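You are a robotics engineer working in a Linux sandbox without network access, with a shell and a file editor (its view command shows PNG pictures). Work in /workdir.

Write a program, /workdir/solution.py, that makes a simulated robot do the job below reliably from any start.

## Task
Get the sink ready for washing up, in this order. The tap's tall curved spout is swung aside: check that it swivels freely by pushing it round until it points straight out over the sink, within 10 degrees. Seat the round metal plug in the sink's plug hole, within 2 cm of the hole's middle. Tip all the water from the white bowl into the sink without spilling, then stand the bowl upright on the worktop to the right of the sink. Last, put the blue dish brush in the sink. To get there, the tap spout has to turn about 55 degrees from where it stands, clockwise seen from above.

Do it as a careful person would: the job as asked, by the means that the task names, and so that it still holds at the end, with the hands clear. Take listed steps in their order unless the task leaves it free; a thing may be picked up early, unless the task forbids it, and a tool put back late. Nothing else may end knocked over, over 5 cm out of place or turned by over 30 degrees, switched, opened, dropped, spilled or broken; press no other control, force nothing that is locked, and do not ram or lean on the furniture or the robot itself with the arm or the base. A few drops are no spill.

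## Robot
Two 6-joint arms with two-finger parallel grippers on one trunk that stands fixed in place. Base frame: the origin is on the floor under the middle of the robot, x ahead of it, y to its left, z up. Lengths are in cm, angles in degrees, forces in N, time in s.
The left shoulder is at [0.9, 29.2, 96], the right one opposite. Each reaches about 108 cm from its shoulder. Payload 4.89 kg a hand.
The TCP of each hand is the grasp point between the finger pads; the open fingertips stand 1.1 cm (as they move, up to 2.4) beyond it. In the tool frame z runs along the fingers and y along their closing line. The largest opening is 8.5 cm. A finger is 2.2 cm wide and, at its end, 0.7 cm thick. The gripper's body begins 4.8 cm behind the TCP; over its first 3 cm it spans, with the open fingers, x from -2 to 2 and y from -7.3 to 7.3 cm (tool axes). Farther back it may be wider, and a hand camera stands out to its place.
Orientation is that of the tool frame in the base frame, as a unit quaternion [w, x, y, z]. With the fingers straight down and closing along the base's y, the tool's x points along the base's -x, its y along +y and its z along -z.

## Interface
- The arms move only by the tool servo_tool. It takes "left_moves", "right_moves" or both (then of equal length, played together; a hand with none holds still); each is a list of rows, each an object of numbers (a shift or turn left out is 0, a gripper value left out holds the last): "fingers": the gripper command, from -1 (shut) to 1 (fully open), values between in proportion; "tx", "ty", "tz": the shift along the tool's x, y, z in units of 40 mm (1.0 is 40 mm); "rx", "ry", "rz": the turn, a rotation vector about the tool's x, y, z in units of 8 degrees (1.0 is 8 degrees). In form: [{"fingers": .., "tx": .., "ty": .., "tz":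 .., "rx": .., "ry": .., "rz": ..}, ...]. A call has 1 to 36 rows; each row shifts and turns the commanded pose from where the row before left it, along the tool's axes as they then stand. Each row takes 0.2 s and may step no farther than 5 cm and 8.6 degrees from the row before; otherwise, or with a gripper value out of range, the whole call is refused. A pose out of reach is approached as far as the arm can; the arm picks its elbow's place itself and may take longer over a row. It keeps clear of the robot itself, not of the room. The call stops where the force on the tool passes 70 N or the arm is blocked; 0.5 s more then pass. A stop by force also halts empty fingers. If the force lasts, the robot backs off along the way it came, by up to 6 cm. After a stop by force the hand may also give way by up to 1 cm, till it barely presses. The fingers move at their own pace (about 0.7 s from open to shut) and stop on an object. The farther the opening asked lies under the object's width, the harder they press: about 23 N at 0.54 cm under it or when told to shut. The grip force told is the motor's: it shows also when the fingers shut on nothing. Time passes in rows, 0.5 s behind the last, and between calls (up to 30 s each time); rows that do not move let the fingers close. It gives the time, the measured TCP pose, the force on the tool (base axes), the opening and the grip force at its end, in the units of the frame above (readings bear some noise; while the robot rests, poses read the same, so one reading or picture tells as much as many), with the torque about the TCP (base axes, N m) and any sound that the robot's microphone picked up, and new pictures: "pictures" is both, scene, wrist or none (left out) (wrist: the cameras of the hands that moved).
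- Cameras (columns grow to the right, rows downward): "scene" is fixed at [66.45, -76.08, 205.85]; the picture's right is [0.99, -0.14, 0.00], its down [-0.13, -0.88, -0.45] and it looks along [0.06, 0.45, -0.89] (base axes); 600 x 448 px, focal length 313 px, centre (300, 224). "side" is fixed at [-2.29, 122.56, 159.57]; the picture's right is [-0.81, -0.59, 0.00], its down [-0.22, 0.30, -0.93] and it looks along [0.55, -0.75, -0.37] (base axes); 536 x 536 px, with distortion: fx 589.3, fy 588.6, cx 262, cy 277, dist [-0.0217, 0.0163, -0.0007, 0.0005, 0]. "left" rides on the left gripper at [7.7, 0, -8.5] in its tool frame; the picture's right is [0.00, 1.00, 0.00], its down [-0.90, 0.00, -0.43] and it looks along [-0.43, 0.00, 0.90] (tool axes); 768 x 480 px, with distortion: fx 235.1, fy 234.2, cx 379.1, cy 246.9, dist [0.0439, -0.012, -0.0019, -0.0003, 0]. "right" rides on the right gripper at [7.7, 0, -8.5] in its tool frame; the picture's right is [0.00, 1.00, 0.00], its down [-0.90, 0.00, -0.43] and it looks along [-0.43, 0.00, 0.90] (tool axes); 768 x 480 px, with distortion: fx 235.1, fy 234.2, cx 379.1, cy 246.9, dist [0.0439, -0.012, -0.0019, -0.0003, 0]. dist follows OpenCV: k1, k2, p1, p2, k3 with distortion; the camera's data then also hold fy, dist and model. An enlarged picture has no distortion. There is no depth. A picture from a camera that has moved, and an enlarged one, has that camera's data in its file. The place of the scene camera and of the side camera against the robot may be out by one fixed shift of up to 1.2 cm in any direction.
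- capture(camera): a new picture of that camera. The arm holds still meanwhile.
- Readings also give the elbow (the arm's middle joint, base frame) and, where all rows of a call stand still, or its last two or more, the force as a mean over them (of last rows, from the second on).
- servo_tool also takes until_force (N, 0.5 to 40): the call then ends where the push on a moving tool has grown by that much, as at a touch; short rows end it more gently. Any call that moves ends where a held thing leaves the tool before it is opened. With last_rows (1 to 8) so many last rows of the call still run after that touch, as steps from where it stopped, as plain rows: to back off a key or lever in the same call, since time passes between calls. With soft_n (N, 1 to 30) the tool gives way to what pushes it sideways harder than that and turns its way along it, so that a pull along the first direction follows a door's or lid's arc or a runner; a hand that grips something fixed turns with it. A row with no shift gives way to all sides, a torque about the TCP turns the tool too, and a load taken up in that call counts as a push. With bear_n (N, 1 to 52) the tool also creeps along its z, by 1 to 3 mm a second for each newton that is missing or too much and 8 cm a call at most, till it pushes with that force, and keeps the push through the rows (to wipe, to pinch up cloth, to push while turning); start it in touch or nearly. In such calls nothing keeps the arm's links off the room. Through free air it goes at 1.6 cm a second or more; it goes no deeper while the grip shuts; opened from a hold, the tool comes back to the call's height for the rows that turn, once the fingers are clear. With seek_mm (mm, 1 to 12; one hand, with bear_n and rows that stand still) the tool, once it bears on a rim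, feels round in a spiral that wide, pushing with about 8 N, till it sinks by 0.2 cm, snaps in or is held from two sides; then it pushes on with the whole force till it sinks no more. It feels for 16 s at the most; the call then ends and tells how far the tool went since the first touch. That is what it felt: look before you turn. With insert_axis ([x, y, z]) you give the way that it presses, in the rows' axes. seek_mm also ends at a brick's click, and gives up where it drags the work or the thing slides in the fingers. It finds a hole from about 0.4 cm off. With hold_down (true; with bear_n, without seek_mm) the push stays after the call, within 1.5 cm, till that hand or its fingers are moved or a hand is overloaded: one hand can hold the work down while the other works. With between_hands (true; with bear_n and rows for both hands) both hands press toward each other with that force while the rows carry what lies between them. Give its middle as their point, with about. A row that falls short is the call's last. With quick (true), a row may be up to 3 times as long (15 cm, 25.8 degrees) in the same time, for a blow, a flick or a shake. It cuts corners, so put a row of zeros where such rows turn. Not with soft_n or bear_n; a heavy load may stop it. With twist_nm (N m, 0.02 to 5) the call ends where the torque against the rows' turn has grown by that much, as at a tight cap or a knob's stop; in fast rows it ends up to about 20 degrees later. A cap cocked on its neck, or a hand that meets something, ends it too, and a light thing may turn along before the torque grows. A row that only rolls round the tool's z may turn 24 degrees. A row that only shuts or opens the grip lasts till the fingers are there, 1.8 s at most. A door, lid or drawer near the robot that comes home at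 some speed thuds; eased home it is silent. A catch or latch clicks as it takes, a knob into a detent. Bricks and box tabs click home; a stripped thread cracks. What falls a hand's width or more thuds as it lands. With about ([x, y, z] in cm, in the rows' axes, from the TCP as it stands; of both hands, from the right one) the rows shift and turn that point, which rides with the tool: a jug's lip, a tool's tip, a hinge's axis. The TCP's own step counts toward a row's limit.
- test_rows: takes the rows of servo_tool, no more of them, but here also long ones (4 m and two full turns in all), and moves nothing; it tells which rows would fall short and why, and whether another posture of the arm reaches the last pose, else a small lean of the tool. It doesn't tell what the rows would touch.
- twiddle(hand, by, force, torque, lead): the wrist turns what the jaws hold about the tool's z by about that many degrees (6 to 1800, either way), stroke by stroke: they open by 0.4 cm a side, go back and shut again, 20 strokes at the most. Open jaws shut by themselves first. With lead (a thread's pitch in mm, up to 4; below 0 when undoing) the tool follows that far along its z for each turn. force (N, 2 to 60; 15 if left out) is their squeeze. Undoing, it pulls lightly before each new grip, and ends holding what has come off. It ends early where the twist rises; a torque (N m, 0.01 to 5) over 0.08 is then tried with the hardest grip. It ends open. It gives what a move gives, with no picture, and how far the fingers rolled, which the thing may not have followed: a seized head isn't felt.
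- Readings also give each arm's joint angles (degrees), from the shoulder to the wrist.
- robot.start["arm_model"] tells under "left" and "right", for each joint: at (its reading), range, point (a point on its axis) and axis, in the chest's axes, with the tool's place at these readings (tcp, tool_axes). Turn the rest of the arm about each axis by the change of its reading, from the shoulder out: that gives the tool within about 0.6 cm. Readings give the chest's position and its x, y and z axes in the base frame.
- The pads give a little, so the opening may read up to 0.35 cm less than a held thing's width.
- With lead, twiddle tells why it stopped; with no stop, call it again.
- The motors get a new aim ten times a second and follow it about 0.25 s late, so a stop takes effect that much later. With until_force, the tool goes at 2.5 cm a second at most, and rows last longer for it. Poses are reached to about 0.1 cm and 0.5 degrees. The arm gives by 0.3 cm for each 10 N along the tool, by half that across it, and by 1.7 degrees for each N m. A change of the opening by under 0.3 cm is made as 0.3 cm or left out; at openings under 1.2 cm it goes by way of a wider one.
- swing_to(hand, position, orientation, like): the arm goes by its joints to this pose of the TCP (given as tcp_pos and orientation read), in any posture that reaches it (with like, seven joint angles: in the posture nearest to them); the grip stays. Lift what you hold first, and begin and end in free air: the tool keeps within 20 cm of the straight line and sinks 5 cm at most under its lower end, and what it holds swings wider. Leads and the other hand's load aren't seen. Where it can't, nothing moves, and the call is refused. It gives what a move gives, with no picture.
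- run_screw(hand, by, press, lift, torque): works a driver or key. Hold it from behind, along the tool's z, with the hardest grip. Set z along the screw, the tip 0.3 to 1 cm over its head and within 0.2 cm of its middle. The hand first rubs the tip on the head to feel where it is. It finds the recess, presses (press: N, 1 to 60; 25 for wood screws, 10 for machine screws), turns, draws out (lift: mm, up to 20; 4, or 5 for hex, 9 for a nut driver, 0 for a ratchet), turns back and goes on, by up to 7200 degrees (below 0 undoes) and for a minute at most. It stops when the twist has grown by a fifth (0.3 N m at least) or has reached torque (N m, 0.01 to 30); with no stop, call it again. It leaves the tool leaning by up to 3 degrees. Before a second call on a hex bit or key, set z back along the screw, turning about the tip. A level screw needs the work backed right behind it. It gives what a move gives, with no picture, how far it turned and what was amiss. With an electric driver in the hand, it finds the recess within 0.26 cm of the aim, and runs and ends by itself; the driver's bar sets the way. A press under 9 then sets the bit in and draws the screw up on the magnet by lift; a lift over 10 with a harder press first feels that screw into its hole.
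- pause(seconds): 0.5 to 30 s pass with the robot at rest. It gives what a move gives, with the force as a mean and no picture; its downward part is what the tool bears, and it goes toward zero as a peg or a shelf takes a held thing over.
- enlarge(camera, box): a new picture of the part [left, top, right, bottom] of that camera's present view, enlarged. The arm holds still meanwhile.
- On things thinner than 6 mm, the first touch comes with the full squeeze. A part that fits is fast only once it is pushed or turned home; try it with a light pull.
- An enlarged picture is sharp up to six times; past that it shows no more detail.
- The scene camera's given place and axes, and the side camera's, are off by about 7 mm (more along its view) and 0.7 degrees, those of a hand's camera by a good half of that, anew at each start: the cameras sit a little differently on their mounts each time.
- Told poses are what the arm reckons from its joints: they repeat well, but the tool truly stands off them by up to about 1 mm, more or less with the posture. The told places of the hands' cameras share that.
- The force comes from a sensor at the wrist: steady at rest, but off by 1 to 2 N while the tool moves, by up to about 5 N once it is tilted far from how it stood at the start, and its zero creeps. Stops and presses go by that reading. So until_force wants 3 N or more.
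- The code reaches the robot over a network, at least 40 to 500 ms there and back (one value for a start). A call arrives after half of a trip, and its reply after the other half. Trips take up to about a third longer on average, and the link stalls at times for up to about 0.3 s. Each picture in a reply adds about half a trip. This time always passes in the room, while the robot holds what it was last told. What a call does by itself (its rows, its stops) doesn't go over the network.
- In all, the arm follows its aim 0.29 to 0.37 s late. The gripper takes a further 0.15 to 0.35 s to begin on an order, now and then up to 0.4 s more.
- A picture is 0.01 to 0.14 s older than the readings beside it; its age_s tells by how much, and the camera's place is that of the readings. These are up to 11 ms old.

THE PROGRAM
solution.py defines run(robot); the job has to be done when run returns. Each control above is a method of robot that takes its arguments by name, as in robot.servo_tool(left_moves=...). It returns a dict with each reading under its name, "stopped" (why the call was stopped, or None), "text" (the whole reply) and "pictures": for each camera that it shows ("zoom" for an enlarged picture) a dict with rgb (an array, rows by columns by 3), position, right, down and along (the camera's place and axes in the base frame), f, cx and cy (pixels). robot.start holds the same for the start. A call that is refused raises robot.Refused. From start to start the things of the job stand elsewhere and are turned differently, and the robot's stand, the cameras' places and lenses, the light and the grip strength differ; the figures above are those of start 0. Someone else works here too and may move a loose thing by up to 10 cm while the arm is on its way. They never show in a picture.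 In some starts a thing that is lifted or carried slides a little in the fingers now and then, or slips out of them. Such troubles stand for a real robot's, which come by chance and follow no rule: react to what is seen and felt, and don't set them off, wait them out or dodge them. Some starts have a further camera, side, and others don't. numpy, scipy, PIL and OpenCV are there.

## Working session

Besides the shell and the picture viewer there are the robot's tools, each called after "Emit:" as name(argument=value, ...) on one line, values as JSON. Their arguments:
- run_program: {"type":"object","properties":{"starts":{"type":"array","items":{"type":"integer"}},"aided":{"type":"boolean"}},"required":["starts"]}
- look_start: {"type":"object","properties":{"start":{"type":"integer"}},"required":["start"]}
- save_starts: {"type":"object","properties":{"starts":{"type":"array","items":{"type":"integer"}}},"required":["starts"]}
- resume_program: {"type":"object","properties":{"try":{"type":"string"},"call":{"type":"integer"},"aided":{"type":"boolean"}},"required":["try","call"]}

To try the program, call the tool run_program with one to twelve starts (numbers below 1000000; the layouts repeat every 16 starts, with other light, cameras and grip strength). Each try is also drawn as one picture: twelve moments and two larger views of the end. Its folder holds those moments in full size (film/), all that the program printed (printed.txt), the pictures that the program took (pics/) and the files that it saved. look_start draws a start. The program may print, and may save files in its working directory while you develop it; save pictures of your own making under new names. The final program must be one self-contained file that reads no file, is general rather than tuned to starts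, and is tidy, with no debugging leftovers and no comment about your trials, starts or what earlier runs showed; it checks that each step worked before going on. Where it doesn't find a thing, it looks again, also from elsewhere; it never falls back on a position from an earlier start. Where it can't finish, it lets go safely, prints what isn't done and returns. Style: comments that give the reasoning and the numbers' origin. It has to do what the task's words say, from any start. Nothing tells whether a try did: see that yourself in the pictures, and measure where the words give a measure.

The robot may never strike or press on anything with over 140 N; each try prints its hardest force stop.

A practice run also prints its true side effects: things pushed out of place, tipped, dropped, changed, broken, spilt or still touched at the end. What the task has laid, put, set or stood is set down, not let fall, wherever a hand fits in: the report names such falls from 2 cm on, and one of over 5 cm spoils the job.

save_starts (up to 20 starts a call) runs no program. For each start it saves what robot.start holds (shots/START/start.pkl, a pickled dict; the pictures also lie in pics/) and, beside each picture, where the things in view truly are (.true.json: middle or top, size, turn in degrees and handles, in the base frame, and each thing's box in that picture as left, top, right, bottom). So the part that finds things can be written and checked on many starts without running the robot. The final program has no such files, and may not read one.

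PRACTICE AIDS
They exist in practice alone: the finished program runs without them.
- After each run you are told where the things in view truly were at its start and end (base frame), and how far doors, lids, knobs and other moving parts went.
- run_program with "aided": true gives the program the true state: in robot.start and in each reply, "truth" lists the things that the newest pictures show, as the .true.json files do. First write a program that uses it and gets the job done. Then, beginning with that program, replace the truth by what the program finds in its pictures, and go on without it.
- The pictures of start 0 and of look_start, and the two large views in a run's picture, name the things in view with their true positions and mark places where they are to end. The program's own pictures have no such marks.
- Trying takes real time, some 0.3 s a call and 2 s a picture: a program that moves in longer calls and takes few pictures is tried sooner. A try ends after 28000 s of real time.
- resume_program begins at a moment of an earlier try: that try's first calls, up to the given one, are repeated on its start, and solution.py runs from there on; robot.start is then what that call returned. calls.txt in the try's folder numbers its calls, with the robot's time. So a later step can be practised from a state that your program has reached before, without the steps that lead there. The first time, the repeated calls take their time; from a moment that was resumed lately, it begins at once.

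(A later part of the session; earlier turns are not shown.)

Emit:
run_program(starts=[16,18,19,21,22,23,24,26,28,30], aided=true)

```text
start 16: the program ran to its end; ended at 43 s after 22 calls; force stops 0; side effects: none; picture: runs/007_start16/film.png
truly, at the start (base frame, cm): tap spout middle [103.3, 18.6, 118.2], turned to 55.0 degrees (shut 0.0, open 60.0); plug middle [93.8, -22.0, 92.3], turned 167.0 degrees; kitchen sink plug hole top [87.3, 25.0, 74.0], turned -90.0 degrees; washing-up bowl middle [73.2, 59.8, 95.2], turned 173.0 degrees; sink bowl middle [84.5, 25.0, 75.2], turned -90.0 degrees; right worktop top [83.8, -42.3, 91.0], turned -90.0 degrees; dish brush middle [68.9, -18.0, 93.0], turned -5.0 degrees; sink bowl inside top [84.3, 25.0, 74.0], turned -90.0 degrees
truly, at the end (base frame, cm): tap spout middle [103.3, 18.6, 118.2], turned to 55.0 degrees (shut 0.0, open 60.0); plug middle [93.8, -22.0, 92.3], turned 167.0 degrees; kitchen sink plug hole top [87.3, 25.0, 74.0], turned -90.0 degrees; washing-up bowl middle [73.2, 59.8, 95.2], turned 173.0 degrees; sink bowl middle [84.5, 25.0, 75.2], turned -90.0 degrees; right worktop top [83.8, -42.3, 91.0], turned -90.0 degrees; dish brush middle [68.9, -18.0, 93.0], turned -5.0 degrees; sink bowl inside top [84.3, 25.0, 74.0], turned -90.0 degrees; sponge middle [95.0, -40.0, 92.6]; dish cloth middle [71.1, -57.1, 91.3], its own corners [[55.5, -41.3, 91.3], [55.3, -71.5, 91.3], [85.7, -72.4, 91.3], [85.9, -42.1, 91.3]], 100% lying open; top drawer middle [77.4, -47.9, 78.7], slid to 0.0 (shut 0.0, open 47.5); lid middle [109.6, -14.0, 111.2], turned -90.0 degrees; washing-up liquid bottle middle [109.6, -14.0, 101.4], turned -90.0 degrees
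truly, parts that move: tap spout turns from 0 (shut) to 60 (open) degrees: 55 at the start, 55 to 55 on the way, 55 at the end; tap lever turns from 0 (shut) to 40 (open) degrees: -0 at the start, -0 to -0 on the way, -0 at the end; top drawer slides from 0 (shut) to 475 (open) mm: 0 at the start, 0 to 0 on the way, 0 at the end

start 18: the program ran to its end; ended at 48 s after 22 calls; force stops 0; side effects: none; picture: runs/007_start18/film.png
truly, at the start (base frame, cm): tap spout middle [103.3, 8.6, 118.2], turned to 55.0 degrees (shut 0.0, open 60.0); plug middle [83.7, -23.2, 92.3], turned -25.0 degrees; kitchen sink plug hole top [87.3, 15.0, 74.0], turned -90.0 degrees; washing-up bowl middle [92.3, 56.9, 95.2], turned 124.0 degrees; sink bowl middle [84.5, 15.0, 75.2], turned -90.0 degrees; right worktop top [83.8, -52.3, 91.0], turned -90.0 degrees; dish brush middle [57.8, -19.4, 93.0], turned -91.0 degrees; sink bowl inside top [84.3, 15.0, 74.0], turned -90.0 degrees
truly, at the end (base frame, cm): tap spout middle [103.3, 8.6, 118.2], turned to 55.0 degrees (shut 0.0, open 60.0); plug middle [83.7, -23.2, 92.3], turned -25.0 degrees; kitchen sink plug hole top [87.3, 15.0, 74.0], turned -90.0 degrees; washing-up bowl middle [92.3, 56.9, 95.2], turned 124.0 degrees; sink bowl middle [84.5, 15.0, 75.2], turned -90.0 degrees; right worktop top [83.8, -52.3, 91.0], turned -90.0 degrees; dish brush middle [57.8, -19.4, 93.0], turned -91.0 degrees; sink bowl inside top [84.3, 15.0, 74.0], turned -90.0 degrees
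truly, parts that move: tap spout turns from 0 (shut) to 60 (open) degrees: 55 at the start, 55 to 55 on the way, 55 at the end; tap lever turns from 0 (shut) to 40 (open) degrees: -0 at the start, -0 to -0 on the way, -0 at the end; top drawer slides from 0 (shut) to 475 (open) mm: 0 at the start, 0 to 0 on the way, 0 at the end

start 19: the program ran to its end; ended at 45 s after 22 calls; force stops 0; side effects: none; picture: runs/007_start19/film.png
truly, at the start (base frame, cm): tap spout middle [103.3, 18.6, 118.2], turned to 55.0 degrees (shut 0.0, open 60.0); plug middle [84.7, -8.1, 92.3], turned 121.0 degrees; kitchen sink plug hole top [87.3, 25.0, 74.0], turned -90.0 degrees; washing-up bowl middle [86.4, 62.4, 95.2], turned 61.0 degrees; sink bowl middle [84.5, 25.0, 75.2], turned -90.0 degrees; right worktop top [83.8, -42.3, 91.0], turned -90.0 degrees; dish brush middle [65.8, -22.9, 93.0], turned 177.0 degrees; sink bowl inside top [84.3, 25.0, 74.0], turned -90.0 degrees
truly, at the end (base frame, cm): tap spout middle [103.3, 18.6, 118.2], turned to 55.0 degrees (shut 0.0, open 60.0); plug middle [84.7, -8.1, 92.3], turned 121.0 degrees; kitchen sink plug hole top [87.3, 25.0, 74.0], turned -90.0 degrees; washing-up bowl middle [86.4, 62.4, 95.2], turned 61.0 degrees; sink bowl middle [84.5, 25.0, 75.2], turned -90.0 degrees; right worktop top [83.8, -42.3, 91.0], turned -90.0 degrees; dish brush middle [65.8, -22.9, 93.0], turned 177.0 degrees; sink bowl inside top [84.3, 25.0, 74.0], turned -90.0 degrees; lid middle [97.4, -14.0, 111.2], turned -90.0 degrees; washing-up liquid bottle middle [97.4, -14.0, 101.4], turned -90.0 degrees; sponge middle [95.0, -40.0, 92.6]; dish cloth middle [71.1, -57.1, 91.3], its own corners [[55.5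, -41.3, 91.3], [55.3, -71.5, 91.3], [85.7, -72.4, 91.3], [85.9, -42.1, 91.3]], 100% lying open; top drawer middle [77.4, -47.9, 78.7], slid to 0.0 (shut 0.0, open 47.5)
truly, parts that move: tap spout turns from 0 (shut) to 60 (open) degrees: 55 at the start, 55 to 55 on the way, 55 at the end; tap lever turns from 0 (shut) to 40 (open) degrees: -0 at the start, -0 to -0 on the way, -0 at the end; top drawer slides from 0 (shut) to 475 (open) mm: 0 at the start, 0 to 0 on the way, 0 at the end

start 21: the program ran to its end; ended at 43 s after 22 calls; force stops 0; side effects: none; picture: runs/007_start21/film.png
truly, at the start (base frame, cm): tap spout middle [103.3, 13.6, 118.2], turned to 55.0 degrees (shut 0.0, open 60.0); plug middle [83.8, -15.1, 92.3], turned 140.0 degrees; kitchen sink plug hole top [87.3, 20.0, 74.0], turned -90.0 degrees; washing-up bowl middle [64.0, 54.7, 95.2], turned 87.0 degrees; sink bowl middle [84.5, 20.0, 75.2], turned -90.0 degrees; right worktop top [83.8, -47.3, 91.0], turned -90.0 degrees; dish brush middle [70.3, -31.9, 93.0], turned -155.0 degrees; sink bowl inside top [84.3, 20.0, 74.0], turned -90.0 degrees
truly, at the end (base frame, cm): tap spout middle [103.3, 13.6, 118.2], turned to 55.0 degrees (shut 0.0, open 60.0); plug middle [83.8, -15.1, 92.3], turned 140.0 degrees; kitchen sink plug hole top [87.3, 20.0, 74.0], turned -90.0 degrees; washing-up bowl middle [64.0, 54.7, 95.2], turned 87.0 degrees; sink bowl middle [84.5, 20.0, 75.2], turned -90.0 degrees; right worktop top [83.8, -47.3, 91.0], turned -90.0 degrees; dish brush middle [70.3, -31.9, 93.0], turned -155.0 degrees; sink bowl inside top [84.3, 20.0, 74.0], turned -90.0 degrees; lid middle [99.2, -19.0, 111.2], turned -90.0 degrees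; washing-up liquid bottle middle [99.2, -19.0, 101.4], turned -90.0 degrees; sponge middle [95.0, -45.0, 92.6]; dish cloth middle [71.1, -62.1, 91.3], its own corners [[55.5, -46.3, 91.3], [55.3, -76.5, 91.3], [85.7, -77.4, 91.3], [85.9, -47.1, 91.3]], 100% lying open; top drawer middle [77.4, -52.9, 78.7], slid to 0.0 (shut 0.0, open 47.5)
truly, parts that move: tap spout turns from 0 (shut) to 60 (open) degrees: 55 at the start, 55 to 55 on the way, 55 at the end; tap lever turns from 0 (shut) to 40 (open) degrees: -0 at the start, -0 to -0 on the way, -0 at the end; top drawer slides from 0 (shut) to 475 (open) mm: 0 at the start, 0 to 0 on the way, 0 at the end

start 22: the program ran to its end; ended at 41 s after 22 calls; force stops 0; side effects: none; picture: runs/007_start22/film.png
truly, at the start (base frame, cm): tap spout middle [108.3, 13.6, 118.2], turned to 55.0 degrees (shut 0.0, open 60.0); plug middle [83.9, -24.5, 92.3], turned 97.0 degrees; kitchen sink plug hole top [92.3, 20.0, 74.0], turned -90.0 degrees; washing-up bowl middle [75.4, 69.8, 95.2], turned 9.0 degrees; sink bowl middle [89.5, 20.0, 75.2], turned -90.0 degrees; right worktop top [88.8, -47.3, 91.0], turned -90.0 degrees; dish brush middle [73.6, -39.7, 93.0], turned 13.0 degrees; sink bowl inside top [89.3, 20.0, 74.0], turned -90.0 degrees
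truly, at the end (base frame, cm): tap spout middle [108.3, 13.6, 118.2], turned to 55.0 degrees (shut 0.0, open 60.0); plug middle [83.9, -24.5, 92.3], turned 97.0 degrees; kitchen sink plug hole top [92.3, 20.0, 74.0], turned -90.0 degrees; washing-up bowl middle [75.4, 69.8, 95.2], turned 9.0 degrees; sink bowl middle [89.5, 20.0, 75.2], turned -90.0 degrees; right worktop top [88.8, -47.3, 91.0], turned -90.0 degrees; dish brush middle [73.6, -39.7, 93.0], turned 13.0 degrees; sink bowl inside top [89.3, 20.0, 74.0], turned -90.0 degrees; dish cloth middle [76.1, -62.1, 91.3], its own corners [[60.6, -46.2, 91.3], [60.3, -76.5, 91.3], [90.7, -77.3, 91.3], [90.9, -47.1, 91.3]], 100% lying open; sponge middle [100.0, -45.0, 92.6]; top drawer middle [82.5, -52.9, 78.7], slid to 0.0 (shut 0.0, open 47.5); lid middle [104.1, -19.0, 111.2], turned -90.0 degrees; washing-up liquid bottle middle [104.1, -19.0, 101.4], turned -90.0 degrees
truly, parts that move: tap spout turns from 0 (shut) to 60 (open) degrees: 55 at the start, 55 to 55 on the way, 55 at the end; tap lever turns from 0 (shut) to 40 (open) degrees: -0 at the start, -0 to -0 on the way, -0 at the end; top drawer slides from 0 (shut) to 475 (open) mm: 0 at the start, 0 to 0 on the way, 0 at the end

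start 23: the program ran to its end; ended at 42 s after 22 calls; force stops 0; side effects: none; picture: runs/007_start23/film.png
truly, at the start (base frame, cm): tap spout middle [103.3, 13.6, 118.2], turned to 55.0 degrees (shut 0.0, open 60.0); plug middle [82.1, -30.1, 92.3], turned 73.0 degrees; kitchen sink plug hole top [87.3, 20.0, 74.0], turned -90.0 degrees; washing-up bowl middle [67.5, 61.9, 95.2], turned -166.0 degrees; sink bowl middle [84.5, 20.0, 75.2], turned -90.0 degrees; right worktop top [83.8, -47.3, 91.0], turned -90.0 degrees; dish brush middle [58.4, -24.7, 93.0], turned 106.0 degrees; sink bowl inside top [84.3, 20.0, 74.0], turned -90.0 degrees
truly, at the end (base frame, cm): tap spout middle [103.3, 13.6, 118.2], turned to 55.0 degrees (shut 0.0, open 60.0); plug middle [82.1, -30.1, 92.3], turned 73.0 degrees; kitchen sink plug hole top [87.3, 20.0, 74.0], turned -90.0 degrees; washing-up bowl middle [67.5, 61.9, 95.2], turned -166.0 degrees; sink bowl middle [84.5, 20.0, 75.2], turned -90.0 degrees; right worktop top [83.8, -47.3, 91.0], turned -90.0 degrees; dish brush middle [58.4, -24.7, 93.0], turned 106.0 degrees; sink bowl inside top [84.3, 20.0, 74.0], turned -90.0 degrees; lid middle [89.3, -19.0, 111.2], turned -90.0 degrees; washing-up liquid bottle middle [89.3, -19.0, 101.4], turned -90.0 degrees; dish cloth middle [71.1, -62.1, 91.3], its own corners [[55.5, -46.3, 91.3], [55.3, -76.5, 91.3], [85.7, -77.4, 91.3], [85.9, -47.1, 91.3]], 100% lying open; sponge middle [95.0, -45.0, 92.6]
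truly, parts that move: tap spout turns from 0 (shut) to 60 (open) degrees: 55 at the start, 55 to 55 on the way, 55 at the end; tap lever turns from 0 (shut) to 40 (open) degrees: -0 at the start, -0 to -0 on the way, -0 at the end; top drawer slides from 0 (shut) to 475 (open) mm: 0 at the start, 0 to 0 on the way, 0 at the end

start 24: the program ran to its end; ended at 45 s after 22 calls; force stops 0; side effects: none; picture: runs/007_start24/film.png
truly, at the start (base frame, cm): tap spout middle [103.3, 8.6, 118.2], turned to 55.0 degrees (shut 0.0, open 60.0); plug middle [97.2, -21.1, 92.3], turned 4.0 degrees; kitchen sink plug hole top [87.3, 15.0, 74.0], turned -90.0 degrees; washing-up bowl middle [78.4, 55.7, 95.2], turned -118.0 degrees; sink bowl middle [84.5, 15.0, 75.2], turned -90.0 degrees; right worktop top [83.8, -52.3, 91.0], turned -90.0 degrees; dish brush middle [75.1, -20.5, 93.0], turned -25.0 degrees; sink bowl inside top [84.3, 15.0, 74.0], turned -90.0 degrees
truly, at the end (base frame, cm): tap spout middle [103.3, 8.6, 118.2], turned to 55.0 degrees (shut 0.0, open 60.0); plug middle [97.2, -21.1, 92.3], turned 4.0 degrees; kitchen sink plug hole top [87.3, 15.0, 74.0], turned -90.0 degrees; washing-up bowl middle [78.4, 55.7, 95.2], turned -118.0 degrees; sink bowl middle [84.5, 15.0, 75.2], turned -90.0 degrees; right worktop top [83.8, -52.3, 91.0], turned -90.0 degrees; dish brush middle [75.1, -20.5, 93.0], turned -25.0 degrees; sink bowl inside top [84.3, 15.0, 74.0], turned -90.0 degrees; lid middle [109.9, -24.0, 111.2], turned -90.0 degrees; washing-up liquid bottle middle [109.9, -24.0, 101.4], turned -90.0 degrees; sponge middle [95.0, -50.0, 92.6]
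truly, parts that move: tap spout turns from 0 (shut) to 60 (open) degrees: 55 at the start, 55 to 55 on the way, 55 at the end; tap lever turns from 0 (shut) to 40 (open) degrees: -0 at the start, -0 to -0 on the way, -0 at the end

start 26: the program ran to its end; ended at 39 s after 22 calls; force stops 0; side effects: none; picture: runs/007_start26/film.png
truly, at the start (base frame, cm): tap spout middle [103.3, 8.6, 118.2], turned to 55.0 degrees (shut 0.0, open 60.0); plug middle [72.7, -35.2, 92.3], turned -12.0 degrees; kitchen sink plug hole top [87.3, 15.0, 74.0], turned -90.0 degrees; washing-up bowl middle [85.0, 54.1, 95.2], turned 166.0 degrees; sink bowl middle [84.5, 15.0, 75.2], turned -90.0 degrees; right worktop top [83.8, -52.3, 91.0], turned -90.0 degrees; dish brush middle [72.2, -22.8, 93.0], turned -16.0 degrees; sink bowl inside top [84.3, 15.0, 74.0], turned -90.0 degrees
truly, at the end (base frame, cm): tap spout middle [103.3, 8.6, 118.2], turned to 55.0 degrees (shut 0.0, open 60.0); plug middle [72.7, -35.2, 92.3], turned -12.0 degrees; kitchen sink plug hole top [87.3, 15.0, 74.0], turned -90.0 degrees; washing-up bowl middle [85.0, 54.1, 95.2], turned 166.0 degrees; sink bowl middle [84.5, 15.0, 75.2], turned -90.0 degrees; right worktop top [83.8, -52.3, 91.0], turned -90.0 degrees; dish brush middle [72.2, -22.8, 93.0], turned -16.0 degrees; sink bowl inside top [84.3, 15.0, 74.0], turned -90.0 degrees; lid middle [95.7, -24.0, 111.2], turned -90.0 degrees; washing-up liquid bottle middle [95.7, -24.0, 101.4], turned -90.0 degrees; sponge middle [95.0, -50.0, 92.6]
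truly, parts that move: tap spout turns from 0 (shut) to 60 (open) degrees: 55 at the start, 55 to 55 on the way, 55 at the end; tap lever turns from 0 (shut) to 40 (open) degrees: -0 at the start, -0 to -0 on the way, -0 at the end; top drawer slides from 0 (shut) to 475 (open) mm: 0 at the start, 0 to 0 on the way, 0 at the end

start 28: the program ran to its end; ended at 42 s after 22 calls; force stops 0; side effects: none; picture: runs/007_start28/film.png
truly, at the start (base frame, cm): tap spout middle [103.3, 8.6, 118.2], turned to 55.0 degrees (shut 0.0, open 60.0); plug middle [94.5, -37.7, 92.3], turned 62.0 degrees; kitchen sink plug hole top [87.3, 15.0, 74.0], turned -90.0 degrees; washing-up bowl middle [81.7, 56.0, 95.2], turned -146.0 degrees; sink bowl middle [84.5, 15.0, 75.2], turned -90.0 degrees; right worktop top [83.8, -52.3, 91.0], turned -90.0 degrees; dish brush middle [72.5, -36.2, 93.0], turned 158.0 degrees; sink bowl inside top [84.3, 15.0, 74.0], turned -90.0 degrees
truly, at the end (base frame, cm): tap spout middle [103.3, 8.6, 118.2], turned to 55.0 degrees (shut 0.0, open 60.0); plug middle [94.5, -37.7, 92.3], turned 62.0 degrees; kitchen sink plug hole top [87.3, 15.0, 74.0], turned -90.0 degrees; washing-up bowl middle [81.7, 56.0, 95.2], turned -146.0 degrees; sink bowl middle [84.5, 15.0, 75.2], turned -90.0 degrees; right worktop top [83.8, -52.3, 91.0], turned -90.0 degrees; dish brush middle [72.5, -36.2, 93.0], turned 158.0 degrees; sink bowl inside top [84.3, 15.0, 74.0], turned -90.0 degrees; sponge middle [95.0, -50.0, 92.6]; lid middle [99.3, -24.0, 111.2], turned -90.0 degrees; washing-up liquid bottle middle [99.3, -24.0, 101.4], turned -90.0 degrees; dish cloth middle [71.1, -67.1, 91.3], its own corners [[55.5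, -51.3, 91.3], [55.3, -81.5, 91.3], [85.7, -82.4, 91.3], [85.9, -52.1, 91.3]], 100% lying open; top drawer middle [77.4, -57.9, 78.7], slid to 0.0 (shut 0.0, open 47.5)
truly, parts that move: tap spout turns from 0 (shut) to 60 (open) degrees: 55 at the start, 55 to 55 on the way, 55 at the end; tap lever turns from 0 (shut) to 40 (open) degrees: -0 at the start, -0 to -0 on the way, -0 at the end; top drawer slides from 0 (shut) to 475 (open) mm: 0 at the start, 0 to 0 on the way, 0 at the end

start 30: the program ran to its end; ended at 42 s after 22 calls; force stops 0; side effects: none; picture: runs/007_start30/film.png
truly, at the start (base frame, cm): tap spout middle [103.3, 13.6, 118.2], turned to 55.0 degrees (shut 0.0, open 60.0); plug middle [72.2, -23.0, 92.3], turned 13.0 degrees; kitchen sink plug hole top [87.3, 20.0, 74.0], turned -90.0 degrees; washing-up bowl middle [61.1, 57.4, 95.2], turned -102.0 degrees; sink bowl middle [84.5, 20.0, 75.2], turned -90.0 degrees; right worktop top [83.8, -47.3, 91.0], turned -90.0 degrees; dish brush middle [67.0, -38.8, 93.0], turned 164.0 degrees; sink bowl inside top [84.3, 20.0, 74.0], turned -90.0 degrees
truly, at the end (base frame, cm): tap spout middle [103.3, 13.6, 118.2], turned to 55.0 degrees (shut 0.0, open 60.0); plug middle [72.2, -23.0, 92.3], turned 13.0 degrees; kitchen sink plug hole top [87.3, 20.0, 74.0], turned -90.0 degrees; washing-up bowl middle [61.1, 57.4, 95.2], turned -102.0 degrees; sink bowl middle [84.5, 20.0, 75.2], turned -90.0 degrees; right worktop top [83.8, -47.3, 91.0], turned -90.0 degrees; dish brush middle [67.0, -38.8, 93.0], turned 164.0 degrees; sink bowl inside top [84.3, 20.0, 74.0], turned -90.0 degrees; dish cloth middle [71.1, -62.1, 91.3], its own corners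 [[55.5, -46.3, 91.3], [55.3, -76.5, 91.3], [85.7, -77.4, 91.3], [85.9, -47.1, 91.3]], 100% lying open; sponge middle [95.0, -45.0, 92.6]; top drawer middle [77.4, -52.9, 78.7], slid to 0.0 (shut 0.0, open 47.5); lid middle [97.4, -19.0, 111.2], turned -90.0 degrees; washing-up liquid bottle middle [97.4, -19.0, 101.4], turned -90.0 degrees
truly, parts that move: tap spout turns from 0 (shut) to 60 (open) degrees: 55 at the start, 55 to 55 on the way, 55 at the end; tap lever turns from 0 (shut) to 40 (open) degrees: -0 at the start, -0 to -0 on the way, -0 at the end; top drawer slides from 0 (shut) to 475 (open) mm: 0 at the start, 0 to 0 on the way, 0 at the end
```

```bash
cd /workdir && ls && ls runs && ls runs/007_start16 && cat src/a_head.py
```

```text
exp1.py
exp2.py
exp3.py
exp4.py
exp5.py
exphand.py
explib.py
mont.py
my
pics
runs
shots
solution.py
src
start0
t_plan.py
t_plan2.py
tools.py
002_start0
003_start1
004_start1
005_start1
006_start1
007_start16
007_start18
007_start19
007_start21
007_start22
007_start23
007_start24
007_start26
007_start28
007_start30
calls.txt
film
film.png
pics
printed.txt
shots.pkl
solution.py
"""Gets the sink ready for washing up: spout, plug, bowl of water, dish brush.

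Lengths are in cm, angles in degrees, forces in N. Places are in the base frame, unless they
are called (u, v, w): those are measured from the point of the worktop's plane that lies over
the plug hole, u toward the wall, v to the left and w up.

The sizes of the things below were measured in enlarged, rectified pictures of them. Where the
things stand is found anew in the pictures, right before each is touched.
"""
import itertools
from collections import namedtuple

import cv2
import numpy as np
from scipy import ndimage
from scipy.optimize import least_squares
from scipy.spatial.transform import Rotation

X, Y, Z = np.eye(3)

# The worktop and the sink, as (u, v, w).
USUAL_TOP = 91.0             # standard worktop height: only the seed of the fit to the sink
FRONT_U, WALL_U = -33.4, 26.2
FLANGE_U, FLANGE_V = 24.75, 26.4     # half sizes of the sink's steel flange
BASIN_U, BASIN_V = (-20.3, 14.3), 21.8
BASIN_CORNER, BASIN_DEPTH = 6.0, 17.0
DRAIN_RING = (2.0, 3.0)      # radii of the black seal in the plug hole

# The tap: a riser, a half circle and a short piece that hangs down, all of one tube.
TAP_U = 20.5
SPOUT_REACH, SPOUT_BEND_W, SPOUT_TIP_W, SPOUT_TUBE = 19.0, 25.2, 20.7, 1.1

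# The loose things.
PLUG_R, PLUG_EDGE_H = 3.4, 0.35
KNOB_R, KNOB_H = 0.95, 2.15          # the knob's head: its radius and the height of its middle
BOWL_R, BOWL_H, BOWL_FOOT_R = 9.9, 8.5, 4.55
BRUSH_LENGTH = 25.0
BOTTLE_R, BOTTLE_H = 2.9, 20.5

FULL_GAP = 8.5


class Trouble(Exception):
    """A step can't be done."""


# --------------------------------------------------------------------------------------------
# Geometry
# --------------------------------------------------------------------------------------------

Pose = namedtuple("Pose", "p R")


def unit(v):
    return v / np.maximum(np.linalg.norm(v, axis=-1, keepdims=True), 1e-9)


def turn(axis, degrees):
    return Rotation.from_rotvec(unit(np.asarray(axis, float)) * np.radians(degrees)).as_matrix()


def heading(degrees):
    """The level unit vector (or vectors) at this angle from the base's x."""
    a = np.radians(degrees)
    return np.stack([np.cos(a), np.sin(a), np.zeros_like(a)], -1)


def bearing(v):
    return float(np.degrees(np.arctan2(v[1], v[0])))


def wrap(degrees):
    return (degrees + 180.0) % 360.0 - 180.0


def level_distance(a, b):
    return float(np.hypot(a[0] - b[0], a[1] - b[1]))


def compose(a, b):
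    return Pose(a.p + a.R @ b.p, a.R @ b.R)


def invert(a):
    return Pose(-a.R.T @ a.p, a.R.T)


def shifted(pose, by):
    return Pose(pose.p + by, pose.R)


def backed(pose, by):
    """The tool drawn back along its fingers."""
    return shifted(pose, -by * pose.R[:, 2])


def upright(place, yaw):
    return Pose(np.asarray(place, float), turn(Z, yaw))


def tool_axes(yaw, lean=0.0, toward=0.0):
    """Fingers down with the camera looking along `yaw`, then their tips swung by `lean` toward
    the heading `toward`."""
    return turn(np.cross(heading(toward), Z), lean) @ turn(Z, yaw) @ np.diag([-1.0, 1.0, -1.0])


def tip_reach(gap):
    """How far the fingertips stand beyond the TCP: 2.4 shut, 1.1 open, on the links' arc."""
    return 2.4 - 1.3 * (gap / FULL_GAP) ** 2.5


def leg(a, b, anchor=np.zeros(3), step=3.0, swing=6.0, long_way=False, eased=False):
    """Poses from a to b (both included) on which the tool's point `anchor` goes straight.

    Eased, the speed rises and falls as a half sine; `step` and `swing` are then its peak."""
    spin = Rotation.from_matrix(b.R @ a.R.T).as_rotvec()
    angle = np.linalg.norm(spin)
    if long_way:
        spin, angle = spin * (1 - 2 * np.pi / angle), 2 * np.pi - angle
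    start, end = a.p + a.R @ anchor, b.p + b.R @ anchor
    way = np.linalg.norm(end - start) + angle * np.linalg.norm(anchor)
    count = max(way / step, np.degrees(angle) / swing) * (np.pi / 2 if eased else 1.0)
    s = np.linspace(0, 1, max(1, int(np.ceil(count))) + 1)
    if eased:
        s = (1 - np.cos(np.pi * s)) / 2
    R = Rotation.from_rotvec(s[:, None] * spin).as_matrix() @ a.R
    return Pose(start + s[:, None] * (end - start) - R @ anchor, R)


def joined(legs):
    return Pose(np.concatenate([l.p for l in legs]), np.concatenate([l.R for l in legs]))


def through(poses, **how):
    """The straight legs through these poses, as one path."""
    return joined([leg(a, b, **how) for a, b in zip(poses, poses[1:])])
```

```bash
cd /workdir && cat src/b_model.py
```

```text
# --------------------------------------------------------------------------------------------
# The arm and the room as solids. The controller keeps clear of the robot only, so every path
# is tried on these first.
# --------------------------------------------------------------------------------------------

def balls_between(a, b, count):
    return [a + (b - a) * s for s in np.linspace(0, 1, count)]


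def hand_balls(gap):
    """Rows of x, y, z, radius in the tool frame; the first four are the fingers."""
    half, tip = gap / 2, tip_reach(gap)
    fingers = [(0, s * (half + out), tip - back, 1.1)
               for s in (-1, 1) for out, back in ((0.1, 1.0), (0.5, 3.0))]
    links = [(0, s * min(half + 2.3, 5.3), tip - 5.5, 2.0) for s in (-1, 1)]
    knuckles = [(0, s * 4.8, -8.0, 2.4) for s in (-1, 1)]
    body = [(0, 0, z, 4.2) for z in (-9.0, -12.5, -16.0, -19.5, -23.0, -26.2)]
    camera = [(8.3, 0, -9.8, 3.3), (5.0, 0, -11.5, 2.2)]
    return np.array(fingers + links + knuckles + body + camera, float)


class Arm:
    """One arm in the posture it starts in (elbow up), solved in closed form."""

    def __init__(self, start, hand):
        model = start["arm_model"][hand]
        axes = np.array(start["chest axes"]).T
        point = np.array(model["point"]) @ axes.T + start["chest position"]
        tcp = axes @ model["tcp"] + start["chest position"]
        self.side = 1 if hand == "right" else -1
        self.base = point[0]
        across = unit(point[1] - point[0])
        offset = (point - self.base) @ across
        in_plane = point - offset[:, None] * across
        self.upper_offset, self.fore_offset, self.wrist_offset = offset[[1, 3, 5]]
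        self.upper = np.linalg.norm(in_plane[3] - in_plane[1])
        self.fore = np.linalg.norm(in_plane[4] - in_plane[3])
        along = axes @ np.array(model["tool_axes"][2])
        self.tool = (tcp - point[5]) @ along
        self.wrist = np.linalg.norm(tcp - self.tool * along - point[5])

    def outward(self, place):
        """The heading of the arm's plane when its wrist is over this place."""
        d = place - self.base
        return bearing(d) - self.side * np.degrees(
            np.arcsin(min(1.0, self.wrist_offset / np.hypot(d[0], d[1]))))

    def links(self, path):
        """Balls that cover the links at each pose, their radii, and what the joints have left
        before a limit, in cm or the like."""
        z_tool, x_tool = path.R[:, :, 2], path.R[:, :, 0]
        hub = path.p - self.tool * z_tool
        d = hub - self.base
        radius = np.hypot(d[:, 0], d[:, 1])
        plane = np.arctan2(d[:, 1], d[:, 0]) - self.side * np.arcsin(
            np.minimum(1.0, self.wrist_offset / radius))
        out = heading(np.degrees(plane))
        across = self.side * np.cross(Z, out)
        normal = self.side * np.cross(z_tool, across)
        link = unit(normal)
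        wrist2 = hub - self.wrist * link
        wrist1 = wrist2 - (self.wrist_offset - self.fore_offset) * across
        ahead, above = np.sum((wrist1 - self.base) * out, 1), wrist1[:, 2] - self.base[2]
        span = np.hypot(ahead, above)
        rise = np.arctan2(above, ahead) + np.arccos(np.clip(
            (self.upper ** 2 + span ** 2 - self.fore ** 2) / (2 * self.upper * span), -1, 1))
        bend = self.base + self.upper * (np.cos(rise)[:, None] * out + np.sin(rise)[:, None] * Z)
        elbow = bend + self.fore_offset * across
        roll = np.degrees(np.unwrap(np.arctan2(
            np.sum(np.cross(x_tool, link) * z_tool, 1), -np.sum(link * x_tool, 1))))
        # Radii: the links' and housings' own, as the fixed cameras show them, rounded up.
        parts = [(balls_between(self.base + self.upper_offset * across,
                                bend + self.upper_offset * across, 6)[2:], 5.5),
                 (balls_between(elbow + 2 * across, elbow + 14 * across, 3), 6.2),
                 (balls_between(elbow, wrist1, 10), 4.4),
                 (balls_between(wrist1 - 2 * across, wrist2, 4), 4.3),
                 (balls_between(wrist2 - link, hub, 4), 4.3)]
        centres = np.stack([c for balls, _ in parts for c in balls], 1)
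        radii = np.array([r for balls, r in parts for _ in balls])
        left = np.min([
            2.0 * (self.upper + self.fore - span),       # a straight elbow
            span - 22.0, radius - 22.0,                  # folded, or over its own base
            20.0 * (np.linalg.norm(normal, axis=1) - 0.3),   # the wrist's singularity
            (175.0 - np.abs(roll)) / 5.0], 0)            # the last joint's range
        return centres, radii, left


Solid = namedtuple("Solid", "a b radius height")     # stands on the line a-b, grown by radius


def solid_distance(solid, points):
    a, ab = solid.a[:2], solid.b[:2] - solid.a[:2]
    d = points[..., :2] - a
    s = np.clip(d @ ab / max(ab @ ab, 1e-9), 0, 1)
    aside = np.linalg.norm(d - s[..., None] * ab, axis=-1) - solid.radius
    over = points[..., 2] - solid.a[2] - solid.height
    return np.where((aside > 0) & (over > 0), np.hypot(aside, over), np.maximum(aside, over))


class Kitchen:
    """The sink's frame, the spout's angle and the loose things as they were last seen."""

    def __init__(self, frame):
        self.frame = frame
        self.yaw = bearing(frame.R[:, 0])
        self.top = frame.p[2]
        self.spout = []          # the angles at which the spout may stand; 0 is straight out
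        self.solids = {}

    def at(self, u, v, w=0.0):
        return self.frame.p + self.frame.R @ np.array([u, v, w], float)

    def local(self, points):
        return (points - self.frame.p) @ self.frame.R

    def spout_way(self, angle):
        return heading(self.yaw + 180.0 + angle)

    def spout_end(self, angle, w):
        return self.at(TAP_U, 0, w) + SPOUT_REACH * self.spout_way(angle)

    def inside_basin(self, points):
        """How far the points lie inside the basin's walls, seen from above."""
        q = self.local(points)
        du = np.abs(q[..., 0] - np.mean(BASIN_U)) - (np.ptp(BASIN_U) / 2 - BASIN_CORNER)
        dv = np.abs(q[..., 1]) - (BASIN_V - BASIN_CORNER)
        return BASIN_CORNER - (np.hypot(np.maximum(du, 0), np.maximum(dv, 0))
                               + np.minimum(np.maximum(du, dv), 0))

    def worktop_distance(self, points):
        q = self.local(points)
        before, w = FRONT_U - q[..., 0], q[..., 2]
        slab = np.where((before > 0) & (w > 0), np.hypot(before, w), np.maximum(before, w))
        inside = self.inside_basin(points)
        basin = np.minimum(np.hypot(inside, np.maximum(w, 0)), w + BASIN_DEPTH)
        return np.where(inside > 0, basin, slab)

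    def spout_distance(self, points, angle):
        d = points - self.at(TAP_U, 0)
        way = self.spout_way(angle)
        r, aside, w = d @ way, d @ np.cross(Z, way), d[..., 2]
        bend = SPOUT_REACH / 2
        arc = np.abs(np.hypot(r - bend, w - SPOUT_BEND_W) - bend)
        straight = np.minimum(np.abs(r), np.hypot(r - SPOUT_REACH, np.maximum(SPOUT_TIP_W - w, 0)))
        return np.hypot(np.where(w > SPOUT_BEND_W, arc, straight), aside) - SPOUT_TUBE

    def distance(self, points, ignore=()):
        """From the points to the wall, the tap and the loose things."""
        # The tap's body and its lever, which stands 7 cm to the right and 17 cm high.
        body = Solid(self.at(TAP_U, 0), self.at(TAP_U, -7.0), 3.0, 17.5)
        d = [WALL_U - self.local(points)[..., 0], solid_distance(body, points)]
        d += [solid_distance(s, points) for name, s in self.solids.items() if name not in ignore]
        if "spout" not in ignore:
            d += [self.spout_distance(points, angle) for angle in self.spout]
        return np.min(d, 0)

    def slack(self, arm, path, gap, load=None, ignore=(), landing=False):
        """The least room that the arm, the hand and its load have anywhere on the path.

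        `load` holds balls in the tool frame. With `landing`, the fingers and the load are meant
        to come down to the surface under them, so that doesn't count."""
        centres, radii, left = arm.links(path)
        hand = hand_balls(gap)
        low = np.arange(len(hand)) < 6
        if load is not None:
            hand, low = np.vstack([hand, load]), np.r_[low, np.ones(len(load), bool)]
        riding = path.p[:, None] + np.einsum("nij,mj->nmi", path.R, hand[:, :3])
        lifted = riding + (5.0 if landing else 0.0) * low[:, None] * Z
        forearm = slice(7, 18)
        own = (np.linalg.norm(riding[:, :, None] - centres[:, None, forearm], axis=-1)
               - hand[:, 3, None] - radii[forearm])
        return min(left.min(), own.min() + 2.0,
                   (self.worktop_distance(centres) - radii).min(),
                   (self.distance(centres, [n for n in ignore if n != "spout"]) - radii).min(),
                   (self.worktop_distance(lifted) - hand[:, 3]).min(),
                   (self.distance(riding, ignore) - hand[:, 3]).min())


def plug_balls():
    return np.array([(*(2.9 * heading(a))[:2], 0.5, 0.5) for a in range(0, 360, 45)])


def bowl_balls():
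    """Points on the bowl's rim, belly and foot, from the middle of its foot."""
    rings = ((BOWL_R, BOWL_H, 24), (8.6, 4.2, 16), (BOWL_FOOT_R, 0.0, 8))
    return np.array([(*(r * heading(360.0 * i / n))[:2], h, 0.1)
                     for r, h, n in rings for i in range(n)])


def brush_balls():
    """The brush from its middle on the ground, with its head toward +x."""
    handle = [(x, 0, 1.0 + 0.1 * (x + 11.5), 1.0) for x in np.linspace(-11.5, 7, 9)]
    return np.array(handle + [(10.0, 0, 2.5, 2.6)])


def carried(balls, hold):
    """A thing's balls in the tool frame; `hold` is the tool's pose in the thing's frame."""
    return np.c_[(balls[:, :3] - hold.p) @ hold.R, balls[:, 3]]
```

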